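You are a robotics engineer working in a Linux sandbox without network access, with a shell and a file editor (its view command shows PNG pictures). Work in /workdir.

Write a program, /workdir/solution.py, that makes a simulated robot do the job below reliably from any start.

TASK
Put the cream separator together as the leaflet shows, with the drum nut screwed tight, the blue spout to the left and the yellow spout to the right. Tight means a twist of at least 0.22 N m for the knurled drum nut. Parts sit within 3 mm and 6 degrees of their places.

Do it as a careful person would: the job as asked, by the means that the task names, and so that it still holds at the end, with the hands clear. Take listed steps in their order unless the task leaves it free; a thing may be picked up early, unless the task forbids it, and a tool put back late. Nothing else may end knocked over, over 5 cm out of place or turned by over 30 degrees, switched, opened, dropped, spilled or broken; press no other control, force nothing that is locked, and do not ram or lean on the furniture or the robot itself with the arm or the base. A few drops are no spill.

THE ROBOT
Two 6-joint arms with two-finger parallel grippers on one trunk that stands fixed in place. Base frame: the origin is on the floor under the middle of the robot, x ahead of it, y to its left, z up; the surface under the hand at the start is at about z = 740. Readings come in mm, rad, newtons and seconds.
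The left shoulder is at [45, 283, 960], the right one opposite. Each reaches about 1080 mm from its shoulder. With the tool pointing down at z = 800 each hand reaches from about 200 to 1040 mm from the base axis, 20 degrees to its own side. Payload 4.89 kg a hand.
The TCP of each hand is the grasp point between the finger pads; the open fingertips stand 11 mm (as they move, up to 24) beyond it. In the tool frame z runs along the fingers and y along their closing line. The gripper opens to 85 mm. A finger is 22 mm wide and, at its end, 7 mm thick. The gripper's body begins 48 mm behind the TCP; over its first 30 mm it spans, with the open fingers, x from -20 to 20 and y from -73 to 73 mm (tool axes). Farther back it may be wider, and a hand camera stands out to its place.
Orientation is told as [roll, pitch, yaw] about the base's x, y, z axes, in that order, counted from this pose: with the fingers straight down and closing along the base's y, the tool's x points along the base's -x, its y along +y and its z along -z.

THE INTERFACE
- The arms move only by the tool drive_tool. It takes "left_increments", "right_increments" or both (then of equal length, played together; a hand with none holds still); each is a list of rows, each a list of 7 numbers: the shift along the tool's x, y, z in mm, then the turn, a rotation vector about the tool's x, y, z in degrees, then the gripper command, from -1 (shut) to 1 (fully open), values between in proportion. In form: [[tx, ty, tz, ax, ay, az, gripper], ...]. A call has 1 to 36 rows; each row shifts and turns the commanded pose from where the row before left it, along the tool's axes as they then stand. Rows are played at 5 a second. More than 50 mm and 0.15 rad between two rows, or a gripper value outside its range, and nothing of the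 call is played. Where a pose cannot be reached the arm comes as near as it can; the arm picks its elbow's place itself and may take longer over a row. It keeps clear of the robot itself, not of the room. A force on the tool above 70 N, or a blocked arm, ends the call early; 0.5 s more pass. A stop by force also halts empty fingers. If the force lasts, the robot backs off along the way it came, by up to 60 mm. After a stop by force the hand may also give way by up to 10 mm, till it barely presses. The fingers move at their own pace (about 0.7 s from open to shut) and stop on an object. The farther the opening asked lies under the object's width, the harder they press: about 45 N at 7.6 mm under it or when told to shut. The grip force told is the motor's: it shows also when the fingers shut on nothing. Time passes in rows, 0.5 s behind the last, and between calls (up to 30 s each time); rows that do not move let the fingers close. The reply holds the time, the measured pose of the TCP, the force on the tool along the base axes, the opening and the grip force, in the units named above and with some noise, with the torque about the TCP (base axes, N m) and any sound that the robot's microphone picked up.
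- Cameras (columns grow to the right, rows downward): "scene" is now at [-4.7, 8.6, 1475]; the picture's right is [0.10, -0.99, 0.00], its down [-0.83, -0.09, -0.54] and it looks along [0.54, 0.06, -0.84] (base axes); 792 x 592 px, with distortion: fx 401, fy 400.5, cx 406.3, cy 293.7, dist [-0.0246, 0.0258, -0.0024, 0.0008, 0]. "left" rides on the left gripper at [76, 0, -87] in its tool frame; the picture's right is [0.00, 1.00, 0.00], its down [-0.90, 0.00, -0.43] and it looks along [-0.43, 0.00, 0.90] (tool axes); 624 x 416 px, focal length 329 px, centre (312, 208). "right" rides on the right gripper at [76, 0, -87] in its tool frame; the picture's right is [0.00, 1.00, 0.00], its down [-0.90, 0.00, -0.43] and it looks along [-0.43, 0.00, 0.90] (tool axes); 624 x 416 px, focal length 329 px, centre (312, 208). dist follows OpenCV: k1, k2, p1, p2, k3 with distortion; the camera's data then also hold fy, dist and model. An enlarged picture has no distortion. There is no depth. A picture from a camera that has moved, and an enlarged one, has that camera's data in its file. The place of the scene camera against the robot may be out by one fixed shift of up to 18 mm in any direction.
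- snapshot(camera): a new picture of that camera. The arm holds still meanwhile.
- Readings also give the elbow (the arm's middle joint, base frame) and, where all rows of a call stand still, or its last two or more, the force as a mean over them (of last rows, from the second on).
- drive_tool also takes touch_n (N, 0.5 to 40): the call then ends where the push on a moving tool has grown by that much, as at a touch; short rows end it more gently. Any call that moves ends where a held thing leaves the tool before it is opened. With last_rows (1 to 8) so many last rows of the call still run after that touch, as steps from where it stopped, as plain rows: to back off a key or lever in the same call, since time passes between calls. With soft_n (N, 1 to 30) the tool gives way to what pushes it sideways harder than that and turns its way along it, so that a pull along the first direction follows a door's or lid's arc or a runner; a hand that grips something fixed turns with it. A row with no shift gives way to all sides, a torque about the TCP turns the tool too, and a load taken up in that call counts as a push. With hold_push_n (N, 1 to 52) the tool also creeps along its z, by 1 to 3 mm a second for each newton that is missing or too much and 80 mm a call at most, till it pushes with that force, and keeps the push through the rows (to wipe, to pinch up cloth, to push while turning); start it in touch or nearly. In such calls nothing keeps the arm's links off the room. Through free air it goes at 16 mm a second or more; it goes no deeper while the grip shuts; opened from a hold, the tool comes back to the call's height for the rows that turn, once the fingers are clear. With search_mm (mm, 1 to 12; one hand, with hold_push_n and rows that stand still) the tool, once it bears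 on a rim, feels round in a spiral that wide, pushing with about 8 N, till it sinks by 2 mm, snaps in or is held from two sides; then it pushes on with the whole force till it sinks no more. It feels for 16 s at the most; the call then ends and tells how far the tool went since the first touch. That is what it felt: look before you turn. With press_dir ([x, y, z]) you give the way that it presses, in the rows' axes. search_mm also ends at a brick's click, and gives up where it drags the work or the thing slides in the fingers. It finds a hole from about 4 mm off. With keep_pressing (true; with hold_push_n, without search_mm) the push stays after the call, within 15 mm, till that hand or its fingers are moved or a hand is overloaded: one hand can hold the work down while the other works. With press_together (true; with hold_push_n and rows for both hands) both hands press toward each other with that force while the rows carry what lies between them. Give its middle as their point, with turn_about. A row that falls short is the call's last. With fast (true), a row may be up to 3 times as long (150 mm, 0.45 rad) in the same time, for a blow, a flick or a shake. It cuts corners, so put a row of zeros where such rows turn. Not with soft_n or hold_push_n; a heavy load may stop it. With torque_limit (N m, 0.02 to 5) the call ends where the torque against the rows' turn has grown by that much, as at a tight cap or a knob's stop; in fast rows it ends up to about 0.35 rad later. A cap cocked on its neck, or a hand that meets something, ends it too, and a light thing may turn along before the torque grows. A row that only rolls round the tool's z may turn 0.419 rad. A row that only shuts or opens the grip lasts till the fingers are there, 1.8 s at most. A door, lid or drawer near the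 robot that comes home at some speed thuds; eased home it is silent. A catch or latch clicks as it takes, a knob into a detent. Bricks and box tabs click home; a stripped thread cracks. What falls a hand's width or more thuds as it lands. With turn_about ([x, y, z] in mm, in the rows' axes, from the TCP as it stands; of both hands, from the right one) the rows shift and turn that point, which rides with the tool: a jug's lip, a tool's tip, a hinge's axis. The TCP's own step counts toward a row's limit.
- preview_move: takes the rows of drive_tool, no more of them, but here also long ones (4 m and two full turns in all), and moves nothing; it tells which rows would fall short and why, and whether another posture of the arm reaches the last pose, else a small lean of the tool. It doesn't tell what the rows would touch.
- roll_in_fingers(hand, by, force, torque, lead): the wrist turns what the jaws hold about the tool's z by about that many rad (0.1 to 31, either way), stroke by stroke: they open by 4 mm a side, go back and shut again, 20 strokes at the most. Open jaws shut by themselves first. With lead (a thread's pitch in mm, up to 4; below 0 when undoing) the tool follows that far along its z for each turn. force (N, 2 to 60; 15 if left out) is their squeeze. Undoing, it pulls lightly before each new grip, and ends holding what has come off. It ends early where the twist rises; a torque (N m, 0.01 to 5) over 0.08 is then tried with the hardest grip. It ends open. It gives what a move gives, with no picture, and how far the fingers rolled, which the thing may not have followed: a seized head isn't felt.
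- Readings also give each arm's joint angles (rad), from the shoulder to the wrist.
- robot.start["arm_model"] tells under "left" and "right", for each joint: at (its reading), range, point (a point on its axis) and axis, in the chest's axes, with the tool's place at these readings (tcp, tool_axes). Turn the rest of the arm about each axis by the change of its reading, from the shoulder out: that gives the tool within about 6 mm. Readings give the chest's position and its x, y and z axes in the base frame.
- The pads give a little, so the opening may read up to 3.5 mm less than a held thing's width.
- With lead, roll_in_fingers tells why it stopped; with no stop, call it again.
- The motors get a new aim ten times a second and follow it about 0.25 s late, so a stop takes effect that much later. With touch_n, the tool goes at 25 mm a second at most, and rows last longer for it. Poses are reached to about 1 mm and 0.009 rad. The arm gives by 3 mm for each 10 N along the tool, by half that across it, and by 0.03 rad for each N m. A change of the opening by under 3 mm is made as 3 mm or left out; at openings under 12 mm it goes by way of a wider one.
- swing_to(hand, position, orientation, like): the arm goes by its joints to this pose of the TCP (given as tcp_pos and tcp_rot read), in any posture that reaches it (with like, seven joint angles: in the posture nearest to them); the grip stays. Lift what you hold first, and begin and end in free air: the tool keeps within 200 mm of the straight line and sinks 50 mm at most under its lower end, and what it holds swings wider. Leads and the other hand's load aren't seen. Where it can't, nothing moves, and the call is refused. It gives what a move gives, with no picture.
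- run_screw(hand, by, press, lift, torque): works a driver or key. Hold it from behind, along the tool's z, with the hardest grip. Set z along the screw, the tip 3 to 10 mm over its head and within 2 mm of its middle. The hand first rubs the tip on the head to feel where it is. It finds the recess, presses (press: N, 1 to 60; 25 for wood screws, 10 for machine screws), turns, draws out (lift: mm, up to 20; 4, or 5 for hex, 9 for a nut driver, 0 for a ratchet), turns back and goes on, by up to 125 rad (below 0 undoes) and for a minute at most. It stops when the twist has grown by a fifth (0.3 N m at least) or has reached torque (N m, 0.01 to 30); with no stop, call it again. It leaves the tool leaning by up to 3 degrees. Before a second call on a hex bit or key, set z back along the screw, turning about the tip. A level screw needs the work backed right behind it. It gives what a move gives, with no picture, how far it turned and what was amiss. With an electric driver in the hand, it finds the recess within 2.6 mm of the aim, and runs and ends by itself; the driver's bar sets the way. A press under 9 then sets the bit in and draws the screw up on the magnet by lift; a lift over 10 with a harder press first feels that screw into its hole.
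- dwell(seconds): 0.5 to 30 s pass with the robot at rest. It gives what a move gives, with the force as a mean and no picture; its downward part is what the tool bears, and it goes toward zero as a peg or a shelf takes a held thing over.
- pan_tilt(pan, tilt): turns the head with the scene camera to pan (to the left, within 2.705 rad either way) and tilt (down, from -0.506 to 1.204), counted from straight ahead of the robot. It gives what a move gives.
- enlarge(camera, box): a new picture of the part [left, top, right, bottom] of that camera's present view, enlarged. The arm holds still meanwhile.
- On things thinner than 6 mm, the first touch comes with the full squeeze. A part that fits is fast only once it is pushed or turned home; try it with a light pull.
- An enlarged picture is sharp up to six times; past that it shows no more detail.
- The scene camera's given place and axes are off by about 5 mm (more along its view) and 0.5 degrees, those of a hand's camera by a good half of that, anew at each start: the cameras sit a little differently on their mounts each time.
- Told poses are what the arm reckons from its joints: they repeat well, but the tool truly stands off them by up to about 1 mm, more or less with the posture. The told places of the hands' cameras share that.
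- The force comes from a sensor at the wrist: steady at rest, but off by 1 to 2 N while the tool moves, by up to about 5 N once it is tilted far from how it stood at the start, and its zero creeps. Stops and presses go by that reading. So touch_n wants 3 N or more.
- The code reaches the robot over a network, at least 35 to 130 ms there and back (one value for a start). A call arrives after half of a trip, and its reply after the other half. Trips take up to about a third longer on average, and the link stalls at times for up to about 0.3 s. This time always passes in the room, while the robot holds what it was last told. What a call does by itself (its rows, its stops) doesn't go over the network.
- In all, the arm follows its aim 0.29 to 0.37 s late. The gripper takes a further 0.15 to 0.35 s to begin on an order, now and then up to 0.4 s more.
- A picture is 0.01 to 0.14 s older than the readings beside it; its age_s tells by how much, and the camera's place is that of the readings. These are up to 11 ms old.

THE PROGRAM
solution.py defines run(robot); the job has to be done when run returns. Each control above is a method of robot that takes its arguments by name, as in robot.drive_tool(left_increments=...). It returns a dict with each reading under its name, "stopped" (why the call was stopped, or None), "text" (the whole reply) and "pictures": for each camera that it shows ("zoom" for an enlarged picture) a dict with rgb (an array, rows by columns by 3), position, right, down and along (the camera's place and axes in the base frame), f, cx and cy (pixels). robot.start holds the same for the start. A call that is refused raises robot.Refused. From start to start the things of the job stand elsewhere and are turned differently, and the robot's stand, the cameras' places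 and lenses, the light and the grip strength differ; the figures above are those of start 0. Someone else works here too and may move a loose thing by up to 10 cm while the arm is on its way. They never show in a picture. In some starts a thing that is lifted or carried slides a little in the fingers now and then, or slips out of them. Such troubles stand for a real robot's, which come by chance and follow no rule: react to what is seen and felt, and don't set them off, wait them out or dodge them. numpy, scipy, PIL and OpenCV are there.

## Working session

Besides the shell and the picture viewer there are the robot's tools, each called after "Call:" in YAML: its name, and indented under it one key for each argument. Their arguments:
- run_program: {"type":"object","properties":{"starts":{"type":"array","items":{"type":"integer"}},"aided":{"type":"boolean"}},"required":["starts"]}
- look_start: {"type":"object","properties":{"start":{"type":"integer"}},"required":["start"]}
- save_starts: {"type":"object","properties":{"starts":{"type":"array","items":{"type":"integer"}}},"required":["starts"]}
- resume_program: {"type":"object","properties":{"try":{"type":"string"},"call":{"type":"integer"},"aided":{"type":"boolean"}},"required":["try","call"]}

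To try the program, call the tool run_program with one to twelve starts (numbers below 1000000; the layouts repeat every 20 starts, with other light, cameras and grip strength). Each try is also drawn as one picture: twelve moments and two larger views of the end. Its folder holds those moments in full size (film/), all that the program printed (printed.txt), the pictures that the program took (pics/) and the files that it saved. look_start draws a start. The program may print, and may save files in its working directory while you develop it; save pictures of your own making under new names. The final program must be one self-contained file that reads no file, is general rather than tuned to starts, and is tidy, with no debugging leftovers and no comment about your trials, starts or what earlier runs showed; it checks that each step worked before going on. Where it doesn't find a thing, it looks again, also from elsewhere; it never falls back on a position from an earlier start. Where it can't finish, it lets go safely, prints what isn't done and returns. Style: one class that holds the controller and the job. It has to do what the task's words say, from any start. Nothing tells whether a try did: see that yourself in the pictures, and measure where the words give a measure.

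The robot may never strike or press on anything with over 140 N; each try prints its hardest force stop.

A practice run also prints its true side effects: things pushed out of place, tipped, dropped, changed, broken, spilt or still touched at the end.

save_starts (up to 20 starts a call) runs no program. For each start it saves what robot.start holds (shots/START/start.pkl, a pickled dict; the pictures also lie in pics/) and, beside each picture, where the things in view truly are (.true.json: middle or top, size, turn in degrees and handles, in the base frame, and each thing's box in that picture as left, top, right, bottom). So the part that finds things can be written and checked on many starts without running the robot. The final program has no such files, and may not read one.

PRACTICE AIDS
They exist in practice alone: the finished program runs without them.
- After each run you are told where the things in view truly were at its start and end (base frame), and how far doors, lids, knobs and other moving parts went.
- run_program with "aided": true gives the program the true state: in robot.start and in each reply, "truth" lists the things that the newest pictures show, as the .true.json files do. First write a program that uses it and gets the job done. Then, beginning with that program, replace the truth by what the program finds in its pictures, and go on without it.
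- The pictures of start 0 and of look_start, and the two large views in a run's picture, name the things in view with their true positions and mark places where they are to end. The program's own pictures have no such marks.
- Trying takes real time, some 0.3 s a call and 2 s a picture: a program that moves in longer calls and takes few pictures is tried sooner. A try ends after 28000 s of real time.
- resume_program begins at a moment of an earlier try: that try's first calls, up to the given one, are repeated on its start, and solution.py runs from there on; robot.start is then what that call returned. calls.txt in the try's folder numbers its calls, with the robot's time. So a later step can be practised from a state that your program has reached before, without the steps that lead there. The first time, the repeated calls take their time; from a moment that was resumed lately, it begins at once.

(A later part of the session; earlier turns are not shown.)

Call:
run_program:
  starts: [20,21,22,23,24,25,26,27,28,29,30,31]
  aided: true

```text
start 20: the program ran to its end; ended at 796 s after 377 calls; force stops 0; side effects: none; picture: runs/029_start20/film.png
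truly, at the start (base frame, mm): separator motor middle [470.0, 100.0, 792.0], turned -90.0 degrees; drum base middle [295.0, -92.0, 799.0], turned -84.0 degrees; rubber seal middle [273.0, 176.0, 759.0], turned -95.0 degrees; cone disc middle [456.0, -133.0, 753.0], turned -81.0 degrees; cone disc middle [608.0, -107.0, 753.0], turned 73.0 degrees; cone disc middle [472.0, -225.0, 753.0], turned -77.0 degrees; cone disc middle [559.0, -359.0, 753.0], turned -50.0 degrees; cone disc middle [611.0, 94.0, 753.0], turned 35.0 degrees; cone disc middle [612.0, -256.0, 753.0], turned 150.0 degrees; parting disc middle [516.0, -473.0, 755.0], turned -49.0 degrees; drum hood middle [443.0, -322.0, 786.0], turned -89.0 degrees; skim milk spout middle [310.0, 429.0, 777.0], turned 93.0 degrees; cream spout middle [299.0, -271.0, 763.0], turned -87.0 degrees; float chamber middle [584.0, 266.0, 771.0], turned -5.0 degrees; float middle [427.0, 423.0, 752.0], turned -173.0 degrees; milk bowl middle [596.0, 506.0, 781.0], turned 113.0 degrees
truly, at the end (base frame, mm): separator motor middle [470.0, 100.0, 792.0], turned -90.0 degrees; drum base middle [470.0, 100.0, 873.0], turned -91.0 degrees; rubber seal middle [470.0, 100.0, 825.0], turned -102.0 degrees; cone disc middle [470.0, 100.0, 848.0], turned -79.0 degrees; cone disc middle [470.0, 100.0, 856.0], turned 71.0 degrees; cone disc middle [470.0, 100.0, 864.0], turned -78.0 degrees; cone disc middle [470.0, 100.0, 840.0], turned 37.0 degrees; skim milk spout middle [470.0, 129.0, 875.0], turned 91.0 degrees; cream spout middle [470.0, 71.0, 907.0], turned -90.0 degrees; float chamber middle [470.0, 100.0, 941.0], turned -5.0 degrees; float middle [470.0, 100.0, 953.0], turned -174.0 degrees; milk bowl middle [469.0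, 99.0, 1005.0], turned 108.0 degrees; milk stopper middle [469.0, 99.0, 1024.0], turned -95.0 degrees; knurled drum nut middle [470.0, 100.0, 927.0], turned -24.0 degrees; drying board middle [275.0, 208.0, 751.0], turned -95.0 degrees
Trouble: the seal does not go onto its seat.
[168s c90]   set_down  -> None  
The separator is assembled.
[796s c377] end

start 21: the program ran to its end; ended at 686 s after 336 calls; force stops 0; side effects: none; picture: runs/029_start21/film.png
truly, at the start (base frame, mm): separator motor middle [470.0, 100.0, 792.0], turned -90.0 degrees; drum base middle [318.0, -71.0, 799.0], turned 28.0 degrees; rubber seal middle [274.0, 165.0, 759.0], turned -94.0 degrees; cone disc middle [471.0, -67.0, 753.0], turned -161.0 degrees; cone disc middle [611.0, 146.0, 753.0], turned 12.0 degrees; cone disc middle [453.0, -165.0, 753.0], turned -75.0 degrees; cone disc middle [591.0, -80.0, 753.0], turned 178.0 degrees; cone disc middle [603.0, 50.0, 753.0], turned 124.0 degrees; cone disc middle [583.0, -220.0, 753.0], turned -7.0 degrees; parting disc middle [583.0, -372.0, 755.0], turned 113.0 degrees; drum hood middle [438.0, -356.0, 786.0], turned -91.0 degrees; skim milk spout middle [418.0, 469.0, 777.0], turned 93.0 degrees; cream spout middle [308.0, -305.0, 763.0], turned -85.0 degrees; float chamber middle [499.0, 293.0, 771.0], turned -89.0 degrees; float middle [389.0, 220.0, 752.0], turned -96.0 degrees; milk bowl middle [725.0, 328.0, 781.0], turned -157.0 degrees
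truly, at the end (base frame, mm): separator motor middle [470.0, 100.0, 792.0], turned -90.0 degrees; drum base middle [470.0, 99.0, 873.0], turned 91.0 degrees; rubber seal middle [470.0, 100.0, 825.0], turned -122.0 degrees; cone disc middle [470.0, 99.0, 856.0], turned -162.0 degrees; cone disc middle [470.0, 99.0, 848.0], turned 18.0 degrees; cone disc middle [470.0, 99.0, 872.0], turned -74.0 degrees; cone disc middle [470.0, 99.0, 864.0], turned 179.0 degrees; cone disc middle [470.0, 99.0, 840.0], turned 128.0 degrees; cone disc middle [470.0, 99.0, 880.0], turned -6.0 degrees; skim milk spout middle [470.0, 129.0, 875.0], turned 90.0 degrees; cream spout middle [471.0, 71.0, 907.0], turned -89.0 degrees; float chamber middle [470.0, 100.0, 941.0], turned -104.0 degrees; float middle [471.0, 100.0, 953.0], turned -111.0 degrees; milk bowl middle [470.0, 100.0, 1005.0], turned -157.0 degrees; milk stopper middle [470.0, 100.0, 1023.0], turned -94.0 degrees; knurled drum nut middle [470.0, 99.0, 927.0], turned 84.0 degrees
[90s c55]   search [<base [317.8 -69.8 740.4] h27.9 l0.0 m1.13>] -> None  
The separator is assembled.
[686s c336] end

start 22: the program ran to its end; ended at 882 s after 451 calls; force stops 0; side effects: none; picture: runs/029_start22/film.png
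truly, at the start (base frame, mm): separator motor middle [557.0, 90.0, 792.0], turned 177.0 degrees; drum base middle [340.0, -84.0, 799.0], turned -91.0 degrees; rubber seal middle [301.0, 125.0, 759.0], turned -92.0 degrees; cone disc middle [451.0, -63.0, 753.0], turned -83.0 degrees; cone disc middle [447.0, -149.0, 753.0], turned -78.0 degrees; cone disc middle [452.0, -239.0, 753.0], turned -84.0 degrees; cone disc middle [561.0, -52.0, 753.0], turned -90.0 degrees; cone disc middle [597.0, -137.0, 753.0], turned -89.0 degrees; cone disc middle [549.0, -226.0, 753.0], turned -91.0 degrees; parting disc middle [588.0, -325.0, 755.0], turned -100.0 degrees; drum hood middle [421.0, -418.0, 786.0], turned -78.0 degrees; skim milk spout middle [329.0, 410.0, 777.0], turned 94.0 degrees; cream spout middle [321.0, -248.0, 763.0], turned -88.0 degrees; float chamber middle [538.0, 306.0, 771.0], turned -107.0 degrees; float middle [397.0, 156.0, 752.0], turned -44.0 degrees; milk bowl middle [520.0, 528.0, 781.0], turned 9.0 degrees
truly, at the end (base frame, mm): separator motor middle [551.0, 96.0, 792.0], turned -90.0 degrees; drum base middle [550.0, 96.0, 873.0], turned -90.0 degrees; rubber seal middle [550.0, 95.0, 825.0], turned -52.0 degrees; cone disc middle [551.0, 96.0, 848.0], turned -81.0 degrees; cone disc middle [551.0, 96.0, 864.0], turned -78.0 degrees; cone disc middle [551.0, 96.0, 840.0], turned -91.0 degrees; cone disc middle [551.0, 96.0, 856.0], turned -89.0 degrees; cone disc middle [551.0, 96.0, 872.0], turned -91.0 degrees; skim milk spout middle [551.0, 125.0, 875.0], turned 91.0 degrees; cream spout middle [551.0, 67.0, 907.0], turned -90.0 degrees; float chamber middle [550.0, 95.0, 941.0], turned -107.0 degrees; float middle [550.0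, 95.0, 953.0], turned -44.0 degrees; milk bowl middle [550.0, 96.0, 1005.0], turned 8.0 degrees; milk stopper middle [550.0, 96.0, 1023.0], turned -103.0 degrees; knurled drum nut middle [550.0, 96.0, 927.0], turned -167.0 degrees; drying board middle [303.0, 157.0, 751.0], turned -92.0 degrees
[144s c85]   search [<base [339.6 -84.2 740.3] h89.4 l0.0 m1.15>] -> None  
Trouble: the base does not go onto its seat.
[184s c110]   set_down  -> None  
[270s c162]    STOP stopped in row 5 (right hand): the held thing left the tool; the commanded pose is now the measured 
Trouble: stopped in row 5 (right hand): the held thing left the tool; the commanded pose is now the measured one.
The separator is assembled.
[882s c451] end

start 23: the program ran to its end; ended at 822 s after 401 calls; force stops 0; side effects: none; picture: runs/029_start23/film.png
truly, at the start (base frame, mm): separator motor middle [505.0, 102.0, 792.0], turned -179.0 degrees; drum base middle [337.0, -59.0, 799.0], turned 39.0 degrees; rubber seal middle [295.0, 183.0, 759.0], turned -93.0 degrees; cone disc middle [456.0, -74.0, 753.0], turned -110.0 degrees; cone disc middle [461.0, -169.0, 753.0], turned 90.0 degrees; cone disc middle [449.0, -274.0, 753.0], turned -152.0 degrees; cone disc middle [589.0, -28.0, 753.0], turned -90.0 degrees; cone disc middle [545.0, -108.0, 753.0], turned -78.0 degrees; cone disc middle [583.0, -224.0, 753.0], turned -79.0 degrees; parting disc middle [561.0, -416.0, 755.0], turned 109.0 degrees; drum hood middle [392.0, -455.0, 786.0], turned -75.0 degrees; skim milk spout middle [309.0, 439.0, 777.0], turned 96.0 degrees; cream spout middle [321.0, -271.0, 763.0], turned -89.0 degrees; float chamber middle [578.0, 286.0, 771.0], turned -82.0 degrees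; float middle [450.0, 281.0, 752.0], turned -1.0 degrees; milk bowl middle [514.0, 525.0, 781.0], turned -161.0 degrees
truly, at the end (base frame, mm): separator motor middle [504.0, 99.0, 792.0], turned -91.0 degrees; drum base middle [504.0, 100.0, 873.0], turned 90.0 degrees; rubber seal middle [504.0, 100.0, 825.0], turned -139.0 degrees; cone disc middle [504.0, 99.0, 848.0], turned -106.0 degrees; cone disc middle [504.0, 99.0, 864.0], turned 92.0 degrees; cone disc middle [504.0, 99.0, 840.0], turned -89.0 degrees; cone disc middle [504.0, 99.0, 856.0], turned -77.0 degrees; cone disc middle [504.0, 99.0, 872.0], turned -78.0 degrees; skim milk spout middle [505.0, 128.0, 875.0], turned 89.0 degrees; cream spout middle [504.0, 71.0, 907.0], turned -90.0 degrees; float chamber middle [503.0, 99.0, 941.0], turned -80.0 degrees; float middle [503.0, 99.0, 953.0], turned -1.0 degrees; milk bowl middle [503.0, 99.0, 1005.0], turned -161.0 degrees; milk stopper middle [503.0, 99.0, 1023.0], turned -93.0 degrees; knurled drum nut middle [504.0, 100.0, 927.0], turned -40.0 degrees; drying board middle [297.0, 215.0, 751.0], turned -93.0 degrees
Trouble: the base does not go onto its seat.
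[162s c92]   set_down  -> None  
The separator is assembled.
[822s c401] end

start 24: the program ran to its end; ended at 1017 s after 523 calls; force stops 0; side effects: none; picture: runs/029_start24/film.png
truly, at the start (base frame, mm): separator motor middle [565.0, 153.0, 792.0], turned -91.0 degrees; drum base middle [390.0, -16.0, 799.0], turned -93.0 degrees; rubber seal middle [388.0, 208.0, 759.0], turned -84.0 degrees; cone disc middle [704.0, 70.0, 753.0], turned 121.0 degrees; cone disc middle [532.0, -10.0, 753.0], turned 118.0 degrees; cone disc middle [562.0, -117.0, 753.0], turned -179.0 degrees; cone disc middle [744.0, 182.0, 753.0], turned 67.0 degrees; cone disc middle [643.0, -42.0, 753.0], turned 4.0 degrees; cone disc middle [675.0, -152.0, 753.0], turned -14.0 degrees; parting disc middle [658.0, -314.0, 755.0], turned -88.0 degrees; drum hood middle [556.0, -310.0, 786.0], turned -162.0 degrees; skim milk spout middle [407.0, 511.0, 777.0], turned 89.0 degrees; cream spout middle [393.0, -201.0, 763.0], turned -92.0 degrees; float chamber middle [603.0, 369.0, 771.0], turned -89.0 degrees; float middle [493.0, 286.0, 752.0], turned -106.0 degrees; milk bowl middle [642.0, 593.0, 781.0], turned -9.0 degrees
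truly, at the end (base frame, mm): separator motor middle [565.0, 153.0, 792.0], turned -91.0 degrees; drum base middle [565.0, 154.0, 873.0], turned -92.0 degrees; drum hood middle [564.0, 154.0, 874.0], turned -167.0 degrees; skim milk spout middle [566.0, 182.0, 875.0], turned 87.0 degrees; cream spout middle [564.0, 123.0, 907.0], turned -93.0 degrees; float chamber middle [565.0, 152.0, 941.0], turned -89.0 degrees; float middle [565.0, 152.0, 953.0], turned -121.0 degrees; milk bowl middle [565.0, 152.0, 1005.0], turned -9.0 degrees; milk stopper middle [565.0, 151.0, 1023.0], turned -84.0 degrees; knurled drum nut middle [565.0, 154.0, 927.0], turned 35.0 degrees; drying board middle [384.0, 239.0, 751.0], turned -84.0 degrees
[360s c200]    STOP stopped in row 7 (right hand): the held thing left the tool; the commanded pose is now the measured 
Trouble: stopped in row 7 (right hand): the held thing left the tool; the commanded pose is now the measured one.
Trouble: the chamber does not go onto its seat.
[681s c321]   set_down  -> None  
Trouble: the chamber does not go onto its seat.
[749s c362]   set_down  -> None  
Trouble: the chamber does not go onto its seat.
[826s c408]   set_down  -> None  
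The separator is assembled.
[1017s c523] end

start 25: the program ran to its end; ended at 733 s after 383 calls; force stops 0; side effects: none; picture: runs/029_start25/film.png
truly, at the start (base frame, mm): separator motor middle [520.0, 150.0, 792.0], turned -90.0 degrees; drum base middle [368.0, -38.0, 799.0], turned -90.0 degrees; rubber seal middle [332.0, 220.0, 759.0], turned -95.0 degrees; cone disc middle [471.0, 5.0, 753.0], turned -85.0 degrees; cone disc middle [550.0, -17.0, 753.0], turned -95.0 degrees; cone disc middle [501.0, -164.0, 753.0], turned -87.0 degrees; cone disc middle [669.0, 109.0, 753.0], turned -98.0 degrees; cone disc middle [664.0, 8.0, 753.0], turned -98.0 degrees; cone disc middle [622.0, -120.0, 753.0], turned -25.0 degrees; parting disc middle [436.0, -373.0, 755.0], turned 139.0 degrees; drum hood middle [607.0, -349.0, 786.0], turned -91.0 degrees; skim milk spout middle [373.0, 514.0, 777.0], turned 82.0 degrees; cream spout middle [383.0, -204.0, 763.0], turned -92.0 degrees; float chamber middle [533.0, 371.0, 771.0], turned -89.0 degrees; float middle [691.0, 214.0, 752.0], turned -46.0 degrees; milk bowl middle [625.0, 568.0, 781.0], turned 91.0 degrees
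truly, at the end (base frame, mm): separator motor middle [520.0, 150.0, 792.0], turned -90.0 degrees; drum base middle [520.0, 151.0, 873.0], turned -89.0 degrees; skim milk spout middle [520.0, 179.0, 875.0], turned 90.0 degrees; cream spout middle [520.0, 121.0, 907.0], turned -90.0 degrees; float chamber middle [519.0, 150.0, 941.0], turned -89.0 degrees; float middle [519.0, 151.0, 953.0], turned -38.0 degrees; milk bowl middle [518.0, 151.0, 1005.0], turned 93.0 degrees; milk stopper middle [518.0, 151.0, 1023.0], turned -95.0 degrees; drying board middle [334.0, 252.0, 751.0], turned -95.0 degrees
Trouble: the chamber has slipped.
[569s c275]   set_down  -> None  
[626s c316]    STOP stopped in row 3 (left hand): the held thing left the tool; the commanded pose is now the measured o
Trouble: stopped in row 3 (left hand): the held thing left the tool; the commanded pose is now the measured one.
The separator is assembled.
[733s c383] end

start 26: the program ran to its end; ended at 949 s after 433 calls; force stops 0; side effects: none; picture: runs/029_start26/film.png
truly, at the start (base frame, mm): separator motor middle [470.0, 100.0, 792.0], turned -90.0 degrees; drum base middle [355.0, -53.0, 799.0], turned 0.0 degrees; rubber seal middle [278.0, 161.0, 759.0], turned -97.0 degrees; cone disc middle [628.0, 96.0, 753.0], turned 61.0 degrees; cone disc middle [423.0, -159.0, 753.0], turned -145.0 degrees; cone disc middle [538.0, -267.0, 753.0], turned 101.0 degrees; cone disc middle [619.0, -18.0, 753.0], turned 103.0 degrees; cone disc middle [615.0, -115.0, 753.0], turned 109.0 degrees; cone disc middle [494.0, -63.0, 753.0], turned 92.0 degrees; parting disc middle [547.0, -388.0, 755.0], turned 43.0 degrees; drum hood middle [389.0, -464.0,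 786.0], turned -17.0 degrees; skim milk spout middle [301.0, 458.0, 777.0], turned 89.0 degrees; cream spout middle [298.0, -222.0, 763.0], turned -90.0 degrees; float chamber middle [545.0, 300.0, 771.0], turned -66.0 degrees; float middle [402.0, 278.0, 752.0], turned -111.0 degrees; milk bowl middle [532.0, 533.0, 781.0], turned -139.0 degrees
truly, at the end (base frame, mm): separator motor middle [470.0, 100.0, 792.0], turned -90.0 degrees; drum base middle [470.0, 100.0, 873.0], turned 91.0 degrees; drum hood middle [470.0, 100.0, 874.0], turned -15.0 degrees; skim milk spout middle [471.0, 128.0, 875.0], turned 89.0 degrees; cream spout middle [471.0, 71.0, 907.0], turned -87.0 degrees; float chamber middle [469.0, 99.0, 941.0], turned -66.0 degrees; float middle [470.0, 99.0, 953.0], turned -111.0 degrees; milk bowl middle [469.0, 100.0, 1005.0], turned -143.0 degrees; milk stopper middle [469.0, 100.0, 1023.0], turned -98.0 degrees; knurled drum nut middle [470.0, 100.0, 927.0], turned 116.0 degrees; drying board middle [282.0, 193.0, 751.0], turned -97.0 degrees
Trouble: the chamber has slipped.
[806s c349]   set_down  -> None  
The separator is assembled.
[948s c433] end

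start 27: the program ran to its end; ended at 742 s after 380 calls; force stops 0; side effects: none; picture: runs/029_start27/film.png
truly, at the start (base frame, mm): separator motor middle [455.0, 76.0, 792.0], turned -100.0 degrees; drum base middle [284.0, -147.0, 799.0], turned -97.0 degrees; rubber seal middle [297.0, 71.0, 759.0], turned -94.0 degrees; cone disc middle [602.0, 21.0, 753.0], turned -152.0 degrees; cone disc middle [427.0, -184.0, 753.0], turned 150.0 degrees; cone disc middle [458.0, -318.0, 753.0], turned -86.0 degrees; cone disc middle [561.0, -91.0, 753.0], turned -87.0 degrees; cone disc middle [543.0, -189.0, 753.0], turned 73.0 degrees; cone disc middle [609.0, -304.0, 753.0], turned -172.0 degrees; parting disc middle [489.0, -483.0, 755.0], turned 43.0 degrees; drum hood middle [416.0, -79.0, 786.0], turned -98.0 degrees; skim milk spout middle [316.0, 403.0, 777.0], turned 92.0 degrees; cream spout middle [324.0, -343.0, 763.0], turned -89.0 degrees; float chamber middle [678.0, 206.0, 771.0], turned -67.0 degrees; float middle [517.0, 241.0, 752.0], turned 20.0 degrees; milk bowl middle [580.0, 540.0, 781.0], turned -35.0 degrees
truly, at the end (base frame, mm): separator motor middle [454.0, 76.0, 792.0], turned -90.0 degrees; skim milk spout middle [455.0, 105.0, 875.0], turned 91.0 degrees; cream spout middle [456.0, 47.0, 907.0], turned -90.0 degrees; float chamber middle [455.0, 76.0, 941.0], turned -63.0 degrees; float middle [456.0, 76.0, 953.0], turned 24.0 degrees; milk bowl middle [455.0, 76.0, 1005.0], turned -36.0 degrees; milk stopper middle [454.0, 76.0, 1023.0], turned -94.0 degrees; leaflet middle [771.0, -257.0, 873.0], turned -92.0 degrees
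[644s c318]    STOP stopped in row 5 (left hand): the held thing left the tool; the commanded pose is now the measured o
Trouble: stopped in row 5 (left hand): the held thing left the tool; the commanded pose is now the measured one.
The separator is assembled.
[742s c380] end

start 28: the program ran to its end; ended at 742 s after 355 calls; force stops 0; side effects: none; picture: runs/029_start28/film.png
truly, at the start (base frame, mm): separator motor middle [509.0, -9.0, 792.0], turned 88.0 degrees; drum base middle [341.0, -187.0, 799.0], turned 88.0 degrees; rubber seal middle [341.0, 99.0, 759.0], turned -87.0 degrees; cone disc middle [500.0, -161.0, 753.0], turned -68.0 degrees; cone disc middle [694.0, -69.0, 753.0], turned -121.0 degrees; cone disc middle [618.0, -540.0, 753.0], turned 111.0 degrees; cone disc middle [607.0, -136.0, 753.0], turned -86.0 degrees; cone disc middle [511.0, -430.0, 753.0], turned 173.0 degrees; cone disc middle [619.0, -347.0, 753.0], turned -112.0 degrees; parting disc middle [625.0, -225.0, 755.0], turned -66.0 degrees; drum hood middle [471.0, -282.0, 786.0], turned -151.0 degrees; skim milk spout middle [426.0, 377.0, 777.0], turned -67.0 degrees; cream spout middle [377.0, -457.0, 763.0], turned -104.0 degrees; float chamber middle [522.0, 162.0, 771.0], turned -97.0 degrees; float middle [642.0, 214.0, 752.0], turned 0.0 degrees; milk bowl middle [687.0, 368.0, 781.0], turned 90.0 degrees
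truly, at the end (base frame, mm): separator motor middle [507.0, 4.0, 792.0], turned -90.0 degrees; skim milk spout middle [509.0, 33.0, 875.0], turned 89.0 degrees; cream spout middle [508.0, -25.0, 907.0], turned -89.0 degrees; float chamber middle [507.0, 4.0, 941.0], turned -112.0 degrees; milk bowl middle [507.0, 4.0, 1005.0], turned 90.0 degrees; milk stopper middle [507.0, 3.0, 1023.0], turned -87.0 degrees; knurled drum nut middle [507.0, 4.0, 927.0], turned 114.0 degrees; drying board middle [339.0, 131.0, 751.0], turned -87.0 degrees
The separator is assembled.
[742s c355] end

start 29: the program ran to its end; ended at 709 s after 329 calls; force stops 0; side effects: none; picture: runs/029_start29/film.png
truly, at the start (base frame, mm): separator motor middle [459.0, 159.0, 792.0], turned -92.0 degrees; drum base middle [293.0, -54.0, 799.0], turned -87.0 degrees; rubber seal middle [296.0, 220.0, 759.0], turned -86.0 degrees; cone disc middle [438.0, 17.0, 753.0], turned -112.0 degrees; cone disc middle [464.0, -94.0, 753.0], turned -99.0 degrees; cone disc middle [471.0, -196.0, 753.0], turned -86.0 degrees; cone disc middle [545.0, 0.0, 753.0], turned -77.0 degrees; cone disc middle [619.0, -97.0, 753.0], turned -91.0 degrees; cone disc middle [577.0, -248.0, 753.0], turned -100.0 degrees; parting disc middle [611.0, -369.0, 755.0], turned 87.0 degrees; drum hood middle [460.0, -372.0, 786.0], turned 139.0 degrees; skim milk spout middle [354.0, 482.0, 777.0], turned 115.0 degrees; cream spout middle [311.0, -236.0, 763.0], turned -91.0 degrees; float chamber middle [549.0, 338.0, 771.0], turned 101.0 degrees; float middle [608.0, 137.0, 752.0], turned -22.0 degrees; milk bowl middle [604.0, 539.0, 781.0], turned 87.0 degrees
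truly, at the end (base frame, mm): separator motor middle [459.0, 159.0, 792.0], turned -92.0 degrees; drum base middle [459.0, 159.0, 873.0], turned -91.0 degrees; rubber seal middle [459.0, 159.0, 825.0], turned -57.0 degrees; cone disc middle [458.0, 158.0, 840.0], turned -124.0 degrees; cone disc middle [458.0, 158.0, 856.0], turned -98.0 degrees; cone disc middle [458.0, 158.0, 872.0], turned -86.0 degrees; cone disc middle [458.0, 158.0, 848.0], turned -74.0 degrees; cone disc middle [458.0, 159.0, 864.0], turned -89.0 degrees; skim milk spout middle [459.0, 188.0, 875.0], turned 90.0 degrees; cream spout middle [459.0, 130.0, 907.0], turned -90.0 degrees; float chamber middle [458.0, 159.0, 941.0], turned 101.0 degrees; float middle [459.0, 159.0, 953.0], turned -22.0 degrees; milk bowl middle [458.0, 159.0, 1005.0], turned 87.0 degrees; milk stopper middle [458.0, 159.0, 1023.0], turned -86.0 degrees; knurled drum nut middle [459.0, 159.0, 927.0], turned 175.0 degrees; drying board middle [294.0, 252.0, 751.0], turned -86.0 degrees
The separator is assembled.
[709s c329] end

start 30: the program ran to its end; ended at 790 s after 370 calls; force stops 0; side effects: none; picture: runs/029_start30/film.png
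truly, at the start (base frame, mm): separator motor middle [565.0, 43.0, 792.0], turned -175.0 degrees; drum base middle [454.0, -136.0, 799.0], turned -172.0 degrees; rubber seal middle [386.0, 139.0, 759.0], turned -83.0 degrees; cone disc middle [576.0, -101.0, 753.0], turned -97.0 degrees; cone disc middle [586.0, -199.0, 753.0], turned 167.0 degrees; cone disc middle [572.0, -290.0, 753.0], turned -62.0 degrees; cone disc middle [707.0, 42.0, 753.0], turned 133.0 degrees; cone disc middle [724.0, -56.0, 753.0], turned 161.0 degrees; cone disc middle [718.0, -170.0, 753.0], turned -174.0 degrees; parting disc middle [599.0, -493.0, 755.0], turned -82.0 degrees; drum hood middle [679.0, -392.0, 786.0], turned -8.0 degrees; skim milk spout middle [458.0, 427.0, 777.0], turned 86.0 degrees; cream spout middle [403.0, -317.0, 763.0], turned -96.0 degrees; float chamber middle [727.0, 233.0, 771.0], turned -127.0 degrees; float middle [543.0, 203.0, 752.0], turned -87.0 degrees; milk bowl middle [691.0, 479.0, 781.0], turned 131.0 degrees
truly, at the end (base frame, mm): separator motor middle [564.0, 43.0, 792.0], turned -91.0 degrees; drum base middle [564.0, 42.0, 873.0], turned -90.0 degrees; drum hood middle [564.0, 42.0, 874.0], turned -8.0 degrees; skim milk spout middle [565.0, 72.0, 875.0], turned 90.0 degrees; cream spout middle [565.0, 13.0, 907.0], turned -90.0 degrees; float chamber middle [564.0, 42.0, 941.0], turned -126.0 degrees; float middle [565.0, 43.0, 953.0], turned -116.0 degrees; milk bowl middle [564.0, 42.0, 1005.0], turned 133.0 degrees; milk stopper middle [564.0, 42.0, 1023.0], turned -78.0 degrees; knurled drum nut middle [564.0, 42.0, 927.0], turned -113.0 degrees; drying board middle [382.0, 171.0, 751.0], turned -83.0 degrees
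[428s c233]    STOP stopped in row 6 (right hand): the held thing left the tool; the commanded pose is now the measured 
Trouble: stopped in row 6 (right hand): the held thing left the tool; the commanded pose is now the measured one.
The separator is assembled.
[790s c370] end

start 31: the program ran to its end; ended at 820 s after 389 calls; force stops 0; side effects: none; picture: runs/029_start31/film.png
truly, at the start (base frame, mm): separator motor middle [452.0, 115.0, 792.0], turned 175.0 degrees; drum base middle [336.0, -54.0, 799.0], turned -93.0 degrees; rubber seal middle [293.0, 132.0, 759.0], turned -88.0 degrees; cone disc middle [486.0, -23.0, 753.0], turned -82.0 degrees; cone disc middle [458.0, -102.0, 753.0], turned 96.0 degrees; cone disc middle [455.0, -180.0, 753.0], turned -90.0 degrees; cone disc middle [608.0, 79.0, 753.0], turned -141.0 degrees; cone disc middle [588.0, -54.0, 753.0], turned -153.0 degrees; cone disc middle [624.0, -166.0, 753.0], turned -85.0 degrees; parting disc middle [548.0, -308.0, 755.0], turned 36.0 degrees; drum hood middle [445.0, -267.0, 786.0], turned -86.0 degrees; skim milk spout middle [409.0, 531.0, 777.0], turned 105.0 degrees; cream spout middle [306.0, -220.0, 763.0], turned -96.0 degrees; float chamber middle [489.0, 291.0, 771.0], turned -92.0 degrees; float middle [366.0, 315.0, 752.0], turned -91.0 degrees; milk bowl middle [630.0, 526.0, 781.0], turned -160.0 degrees
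truly, at the end (base frame, mm): separator motor middle [451.0, 113.0, 792.0], turned -91.0 degrees; drum base middle [451.0, 113.0, 873.0], turned -90.0 degrees; drum hood middle [451.0, 113.0, 874.0], turned -86.0 degrees; skim milk spout middle [452.0, 141.0, 875.0], turned 89.0 degrees; cream spout middle [452.0, 83.0, 907.0], turned -90.0 degrees; float chamber middle [451.0, 113.0, 941.0], turned -107.0 degrees; float middle [451.0, 112.0, 953.0], turned -92.0 degrees; milk bowl middle [450.0, 113.0, 1005.0], turned -160.0 degrees; milk stopper middle [450.0, 113.0, 1023.0], turned -89.0 degrees; knurled drum nut middle [451.0, 113.0, 927.0], turned 122.0 degrees; drying board middle [292.0, 164.0, 751.0], turned -88.0 degrees
[255s c137]   search [<disc [ 458.2 -101.8  740. ] h0.0 l0.0 m1.32>] -> None  
Trouble: the blue spout is not on its seat.
The separator is assembled.
[820s c389] end
```

```bash
cd /workdir; for s in 22 23; do echo "#### $s"; awk '/===== install base/{p=1} /===== install seal/{p=0} p' runs/029_start$s/log.txt | cut -c1-210; done
```

```text
#### 22
[127s c74] ===== install base
[131s c76]   plan_seating [<base [340.1 -84.6 740. ] h0.0 l0.0 m1.15>] -> <way yaw-0 lean0 hold t0 w24 usual out0> right 
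[135s c78]   locate  -> <base [339.6 -84.2 740.3] h89.4 l0.0 m1.11> | true-est [ 0.4  0.2 -0.8] yaw-91.0 tilt0 v027_locate_base 
[140s c80]   feel free at [339.5 -83.1 847.8] vs goal [-0.1  1.1 -0.7] F[-0.2, 0.2, 0.2] w46.1
[140s c81]   gauge m0.32 d_in_tool [-0.2 -1.4 -0.1] [  0.   -0.  -17.4] | true-est [-2.8 67.6 -0.9] yaw-89.0 tilt0 v028_gauge_base
[144s c85]   search [<base [339.6 -84.2 740.3] h89.4 l0.0 m1.15>] -> None  
[144s c86]   plan_seating [<base [336.7 -18.7 740. ] h0.0 l0.0 m0.92>] -> <way yaw-0 lean0 hold t0 w24 usual out0> right 
[147s c88]   locate  -> <base [336.7 -18.2 740.5] h91.3 l0.0 m1.11> | true-est [ 0.3  0.2 -1. ] yaw-89.0 tilt0 v030_locate_base 
[152s c90]   feel free at [337.  -18.1 847.8] vs goal [ 0.3  0.1 -0.8] F[-0.1, 0.3, -0.1] w46.3
[152s c91]   gauge m1.07 d_in_tool [0.1 0.1 1. ] [ 0.  0. -0.] | true-est [0.4 0.  0.1] yaw-89.0 tilt0 v031_gauge_base
[155s c92]   grip [right, 0] -> 23.90  
[160s c95]   gauge m1.00 d_in_tool [0.4 0.1 2.4] [-0.  0.  0.] | true-est [0.1 0.1 0.7] yaw-87.0 tilt0 v032_gauge_base
[163s c97]   feel touch at [552.4  95.6 932.6] vs goal [ 0.9  0.  15.8] F[-0.5, -0.2, -2.8] w23.9
[165s c99]   gauge m1.05 d_in_tool [ 0.3 -0.8  0.2] [ 0.5  0.3 -0. ] | true-est [ 0.5 -0.3 -0.1] yaw-87.0 tilt1 v033_gauge_base
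[168s c101]   feel touch at [551.5  96.1 932.8] vs goal [ 0.3  0.7 15.8] F[-0.2, 0.2, -2.5] w23.9
[170s c103]   gauge m1.10 d_in_tool [-0. -0. -0.] [-0.  0. -3.] | true-est [-0.2 -0.3  0.4] yaw-85.0 tilt0 v034_gauge_base
[173s c105]   feel touch at [551.6  95.2 932.4] vs goal [ 0.5 -0.1 15.5] F[0.0, 0.0, -3.0] w23.9
[175s c106] install RAISED RuntimeError('the base does not go onto its seat')
[175s c106] ===== recover base
[181s c108]   feel touch at [315.8 -49.8 849.6] vs goal [0.2 0.1 5.2] F[-0.5, 0.1, -2.7] w23.9
[182s c109]   grip [right, 42] -> 42.40  
[184s c110]   set_down  -> None  
[216s c127]   locate  -> <hood [ 421.1 -418.6  739.5] h0.0 l0.0 m1.05> | true-est [-0.1  0.6  0.5] yaw-78.0 tilt0 v043_locate_hood 
[216s c127]   verify [<hood [ 420.9 -419.2  740. ] h0.0 l0.0 m0.84>] -> None  
[222s c131]   locate  -> <stopper [305.3 212.5 746.2] h0.0 l0.0 m1.35>  v044_locate_stopper 
[222s c131]   verify [<stopper [305.3 211.9 746. ] h0.0 l0.0 m0.80>] -> None  
[222s c131]   take_stock  -> None disc(597,-139)1.35 seal(302,124)1.34 disc(452,-64)1.33 blue(332,381)1.33 disc(562,-53)1.32 disc(452,-241)1.31 disc(549,-229)1.31 disc(446,-151)1.30 yell(320,-218)1.30 cham(539,
[228s c137]   measure_motor [-89.88] -> None <motor [551.   96.2 740. ] h-89.8 l0.0 m1.21>| true-est [-1.  -0.2  0. ] yaw-90.0 tilt0{'left': array([551. ,  96.2]), 'right': array([550.7,  96. ])} 
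[228s c137]   face_motor  -> None <motor [551.   96.2 740. ] h-89.8 l0.0 m1.21>| true-est [-1.  -0.2  0. ] yaw-90.0 tilt0{'left': array([551. ,  96.2]), 'right': array([550.7,  96. ])} 
[228s c137] ===== install base
[232s c139]   plan_seating [<base [315.9 -51.7 740. ] h0.0 l0.0 m1.16>] -> <way yaw-0 lean0 hold t0 w24 usual out0> right 
[236s c141]   locate  -> <base [315.  -49.9 740.4] h94.3 l0.0 m1.12> | true-est [-0.  -0.1 -0.9] yaw-86.0 tilt0 v047_locate_base 
[241s c143]   feel free at [315.7 -50.2 848.5] vs goal [ 0.7 -0.3 -0.1] F[-0.3, 0.3, 0.2] w46.1
[241s c144]   gauge m1.05 d_in_tool [-0.3  0.4  0.7] [0. 0. 0.] | true-est [-0.3 -0.5 -0.3] yaw-86.0 tilt0 v048_gauge_base
[243s c145]   grip [right, 0] -> 23.90  
[248s c148]   gauge m0.97 d_in_tool [-0.3  0.4  0.8] [ 0.  0. -0.] | true-est [ 0.1  0.1 -0. ] yaw-90.0 tilt0 v049_gauge_base
[253s c150]   feel touch at [551.2  95.4 922.8] vs goal [ 0.2 -0.4  6.9] F[-0.1, 0.1, -1.9] w23.9
[254s c151]   grip [right, 42] -> 42.40  
[258s c154]   inspect [base, -3.90] -> <base [550.9  95.  814.3] h-89.8 l0.2 m1.08> | true-est [ 0.1  0.8 -0.8] yaw-90.0 tilt0 v050_inspect_base 
#### 23
[116s c66] ===== install base
[120s c68]   plan_seating [<base [339.2 -61.6 740. ] h0.0 l0.0 m1.20>] -> <way yaw-0 lean0 hold t0 w24 usual out0> right 
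[124s c70]   locate  -> <base [338.2 -59.3 740.2] h39.4 l0.0 m1.18> | true-est [-1.2  0.3 -0.7] yaw39.0 tilt0 v025_locate_base 
[129s c72]   feel free at [338.7 -59.  848.9] vs goal [0.5 0.3 0.6] F[-0.3, 0.1, 0.6] w46.1
[129s c73]   gauge m1.05 d_in_tool [0.3 0.3 0.7] [-0. -0.  0.] | true-est [-0.9  0.  -0. ] yaw39.0 tilt0 v026_gauge_base
[131s c74]   grip [right, 0] -> 23.90  
[136s c77]   gauge m0.94 d_in_tool [0.2 0.  1.4] [-0.  0.  0.] | true-est [ 0.2 -0.6  0.5] yaw87.0 tilt0 v027_gauge_base
[140s c79]   feel touch at [505.7  99.9 930.9] vs goal [ 0.4 -0.  13.8] F[-0.3, 0.3, -2.0] w23.7
[142s c81]   gauge m1.03 d_in_tool [ 0.2 -0.  -0.2] [-0. -0. -0.] | true-est [-0.4 -0.   1. ] yaw87.0 tilt1 v028_gauge_base
[145s c83]   feel touch at [505.6 100.2 933.2] vs goal [ 0.2  0.1 16.3] F[0.4, 0.0, -1.7] w23.7
[147s c85]   gauge m1.03 d_in_tool [ 0.5 -0.   2.7] [0.  0.2 3.5] | true-est [-0.2  0.5  0.3] yaw88.0 tilt0 v029_gauge_base
[151s c87]   feel touch at [505.6 100.4 934.6] vs goal [ 0.1  0.2 15. ] F[-0.5, -0.1, -1.7] w23.7
[152s c88] install RAISED RuntimeError('the base does not go onto its seat')
[152s c88] ===== recover base
[159s c90]   feel touch at [316.6 -59.1 855.6] vs goal [ 0.5 -0.   8.7] F[0.2, 0.3, -2.6] w23.7
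[160s c91]   grip [right, 42] -> 42.00  
[162s c92]   set_down  -> None  
[195s c109]   locate  -> <hood [ 392.6 -455.4  739.5] h0.0 l0.0 m1.07> | true-est [-0.6  0.4  0.5] yaw-75.0 tilt0 v038_locate_hood 
[195s c109]   verify [<hood [ 393.4 -454.4  740. ] h0.0 l0.0 m0.90>] -> None  
[201s c113]   locate  -> <stopper [299.6 269.6 745.2] h0.0 l0.0 m1.23>  v039_locate_stopper 
[201s c113]   verify [<stopper [299.8 271.  746. ] h0.0 l0.0 m0.87>] -> None  
[201s c113]   take_stock  -> None seal(295,182)1.42 disc(451,-275)1.36 disc(584,-226)1.35 yell(322,-242)1.35 blue(313,411)1.35 disc(547,-110)1.34 disc(463,-170)1.33 disc(590,-29)1.33 disc(458,-76)1.33 cham(579,
[208s c119]   measure_motor [-90.41] -> None <motor [504.2  99.3 740. ] h-90.5 l0.0 m1.33>| true-est [-0.2 -0.3  0. ] yaw-91.0 tilt0{'left': array([504.2,  99.3]), 'right': array([504.7,  99.6])} 
[208s c119]   face_motor  -> None <motor [504.2  99.3 740. ] h-90.5 l0.0 m1.33>| true-est [-0.2 -0.3  0. ] yaw-91.0 tilt0{'left': array([504.2,  99.3]), 'right': array([504.7,  99.6])} 
[208s c119] ===== install base
[212s c121]   plan_seating [<base [315.4 -61.4 740. ] h0.0 l0.0 m1.20>] -> <way yaw-0 lean0 hold t0 w24 usual out0> right 
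[216s c123]   locate  -> <base [316.5 -59.8 739.9] h79.6 l0.0 m1.16> | true-est [-0.5 -0.2 -0.4] yaw80.0 tilt0 v042_locate_base 
[221s c125]   feel free at [316.4 -59.6 848.7] vs goal [-0.1  0.2  0.6] F[-0.2, -0.4, 0.4] w46.3
[221s c126]   gauge m1.06 d_in_tool [0.3 0.5 0.5] [-0.  0.  0.] | true-est [-0.2 -0.7  0.1] yaw80.0 tilt0 v043_gauge_base
[223s c127]   grip [right, 0] -> 23.70  
[228s c130]   gauge m1.07 d_in_tool [-0.5  0.   6.8] [ 0.1 -0.6  0. ] | true-est [-0.6 -0.   0.7] yaw89.0 tilt0 v044_gauge_base
[233s c132]   feel touch at [504.7  99.8 929.3] vs goal [-0.8  0.3  6.7] F[-0.1, 0.0, -1.5] w23.7
[234s c133]   grip [right, 42] -> 42.00  
[238s c136]   inspect [base, 9.80] -> <base [504.6  99.5 814.8] h87.7 l0.2 m1.13> | true-est [-0.5  0.4 -1.3] yaw89.0 tilt0 v045_inspect_base 
```

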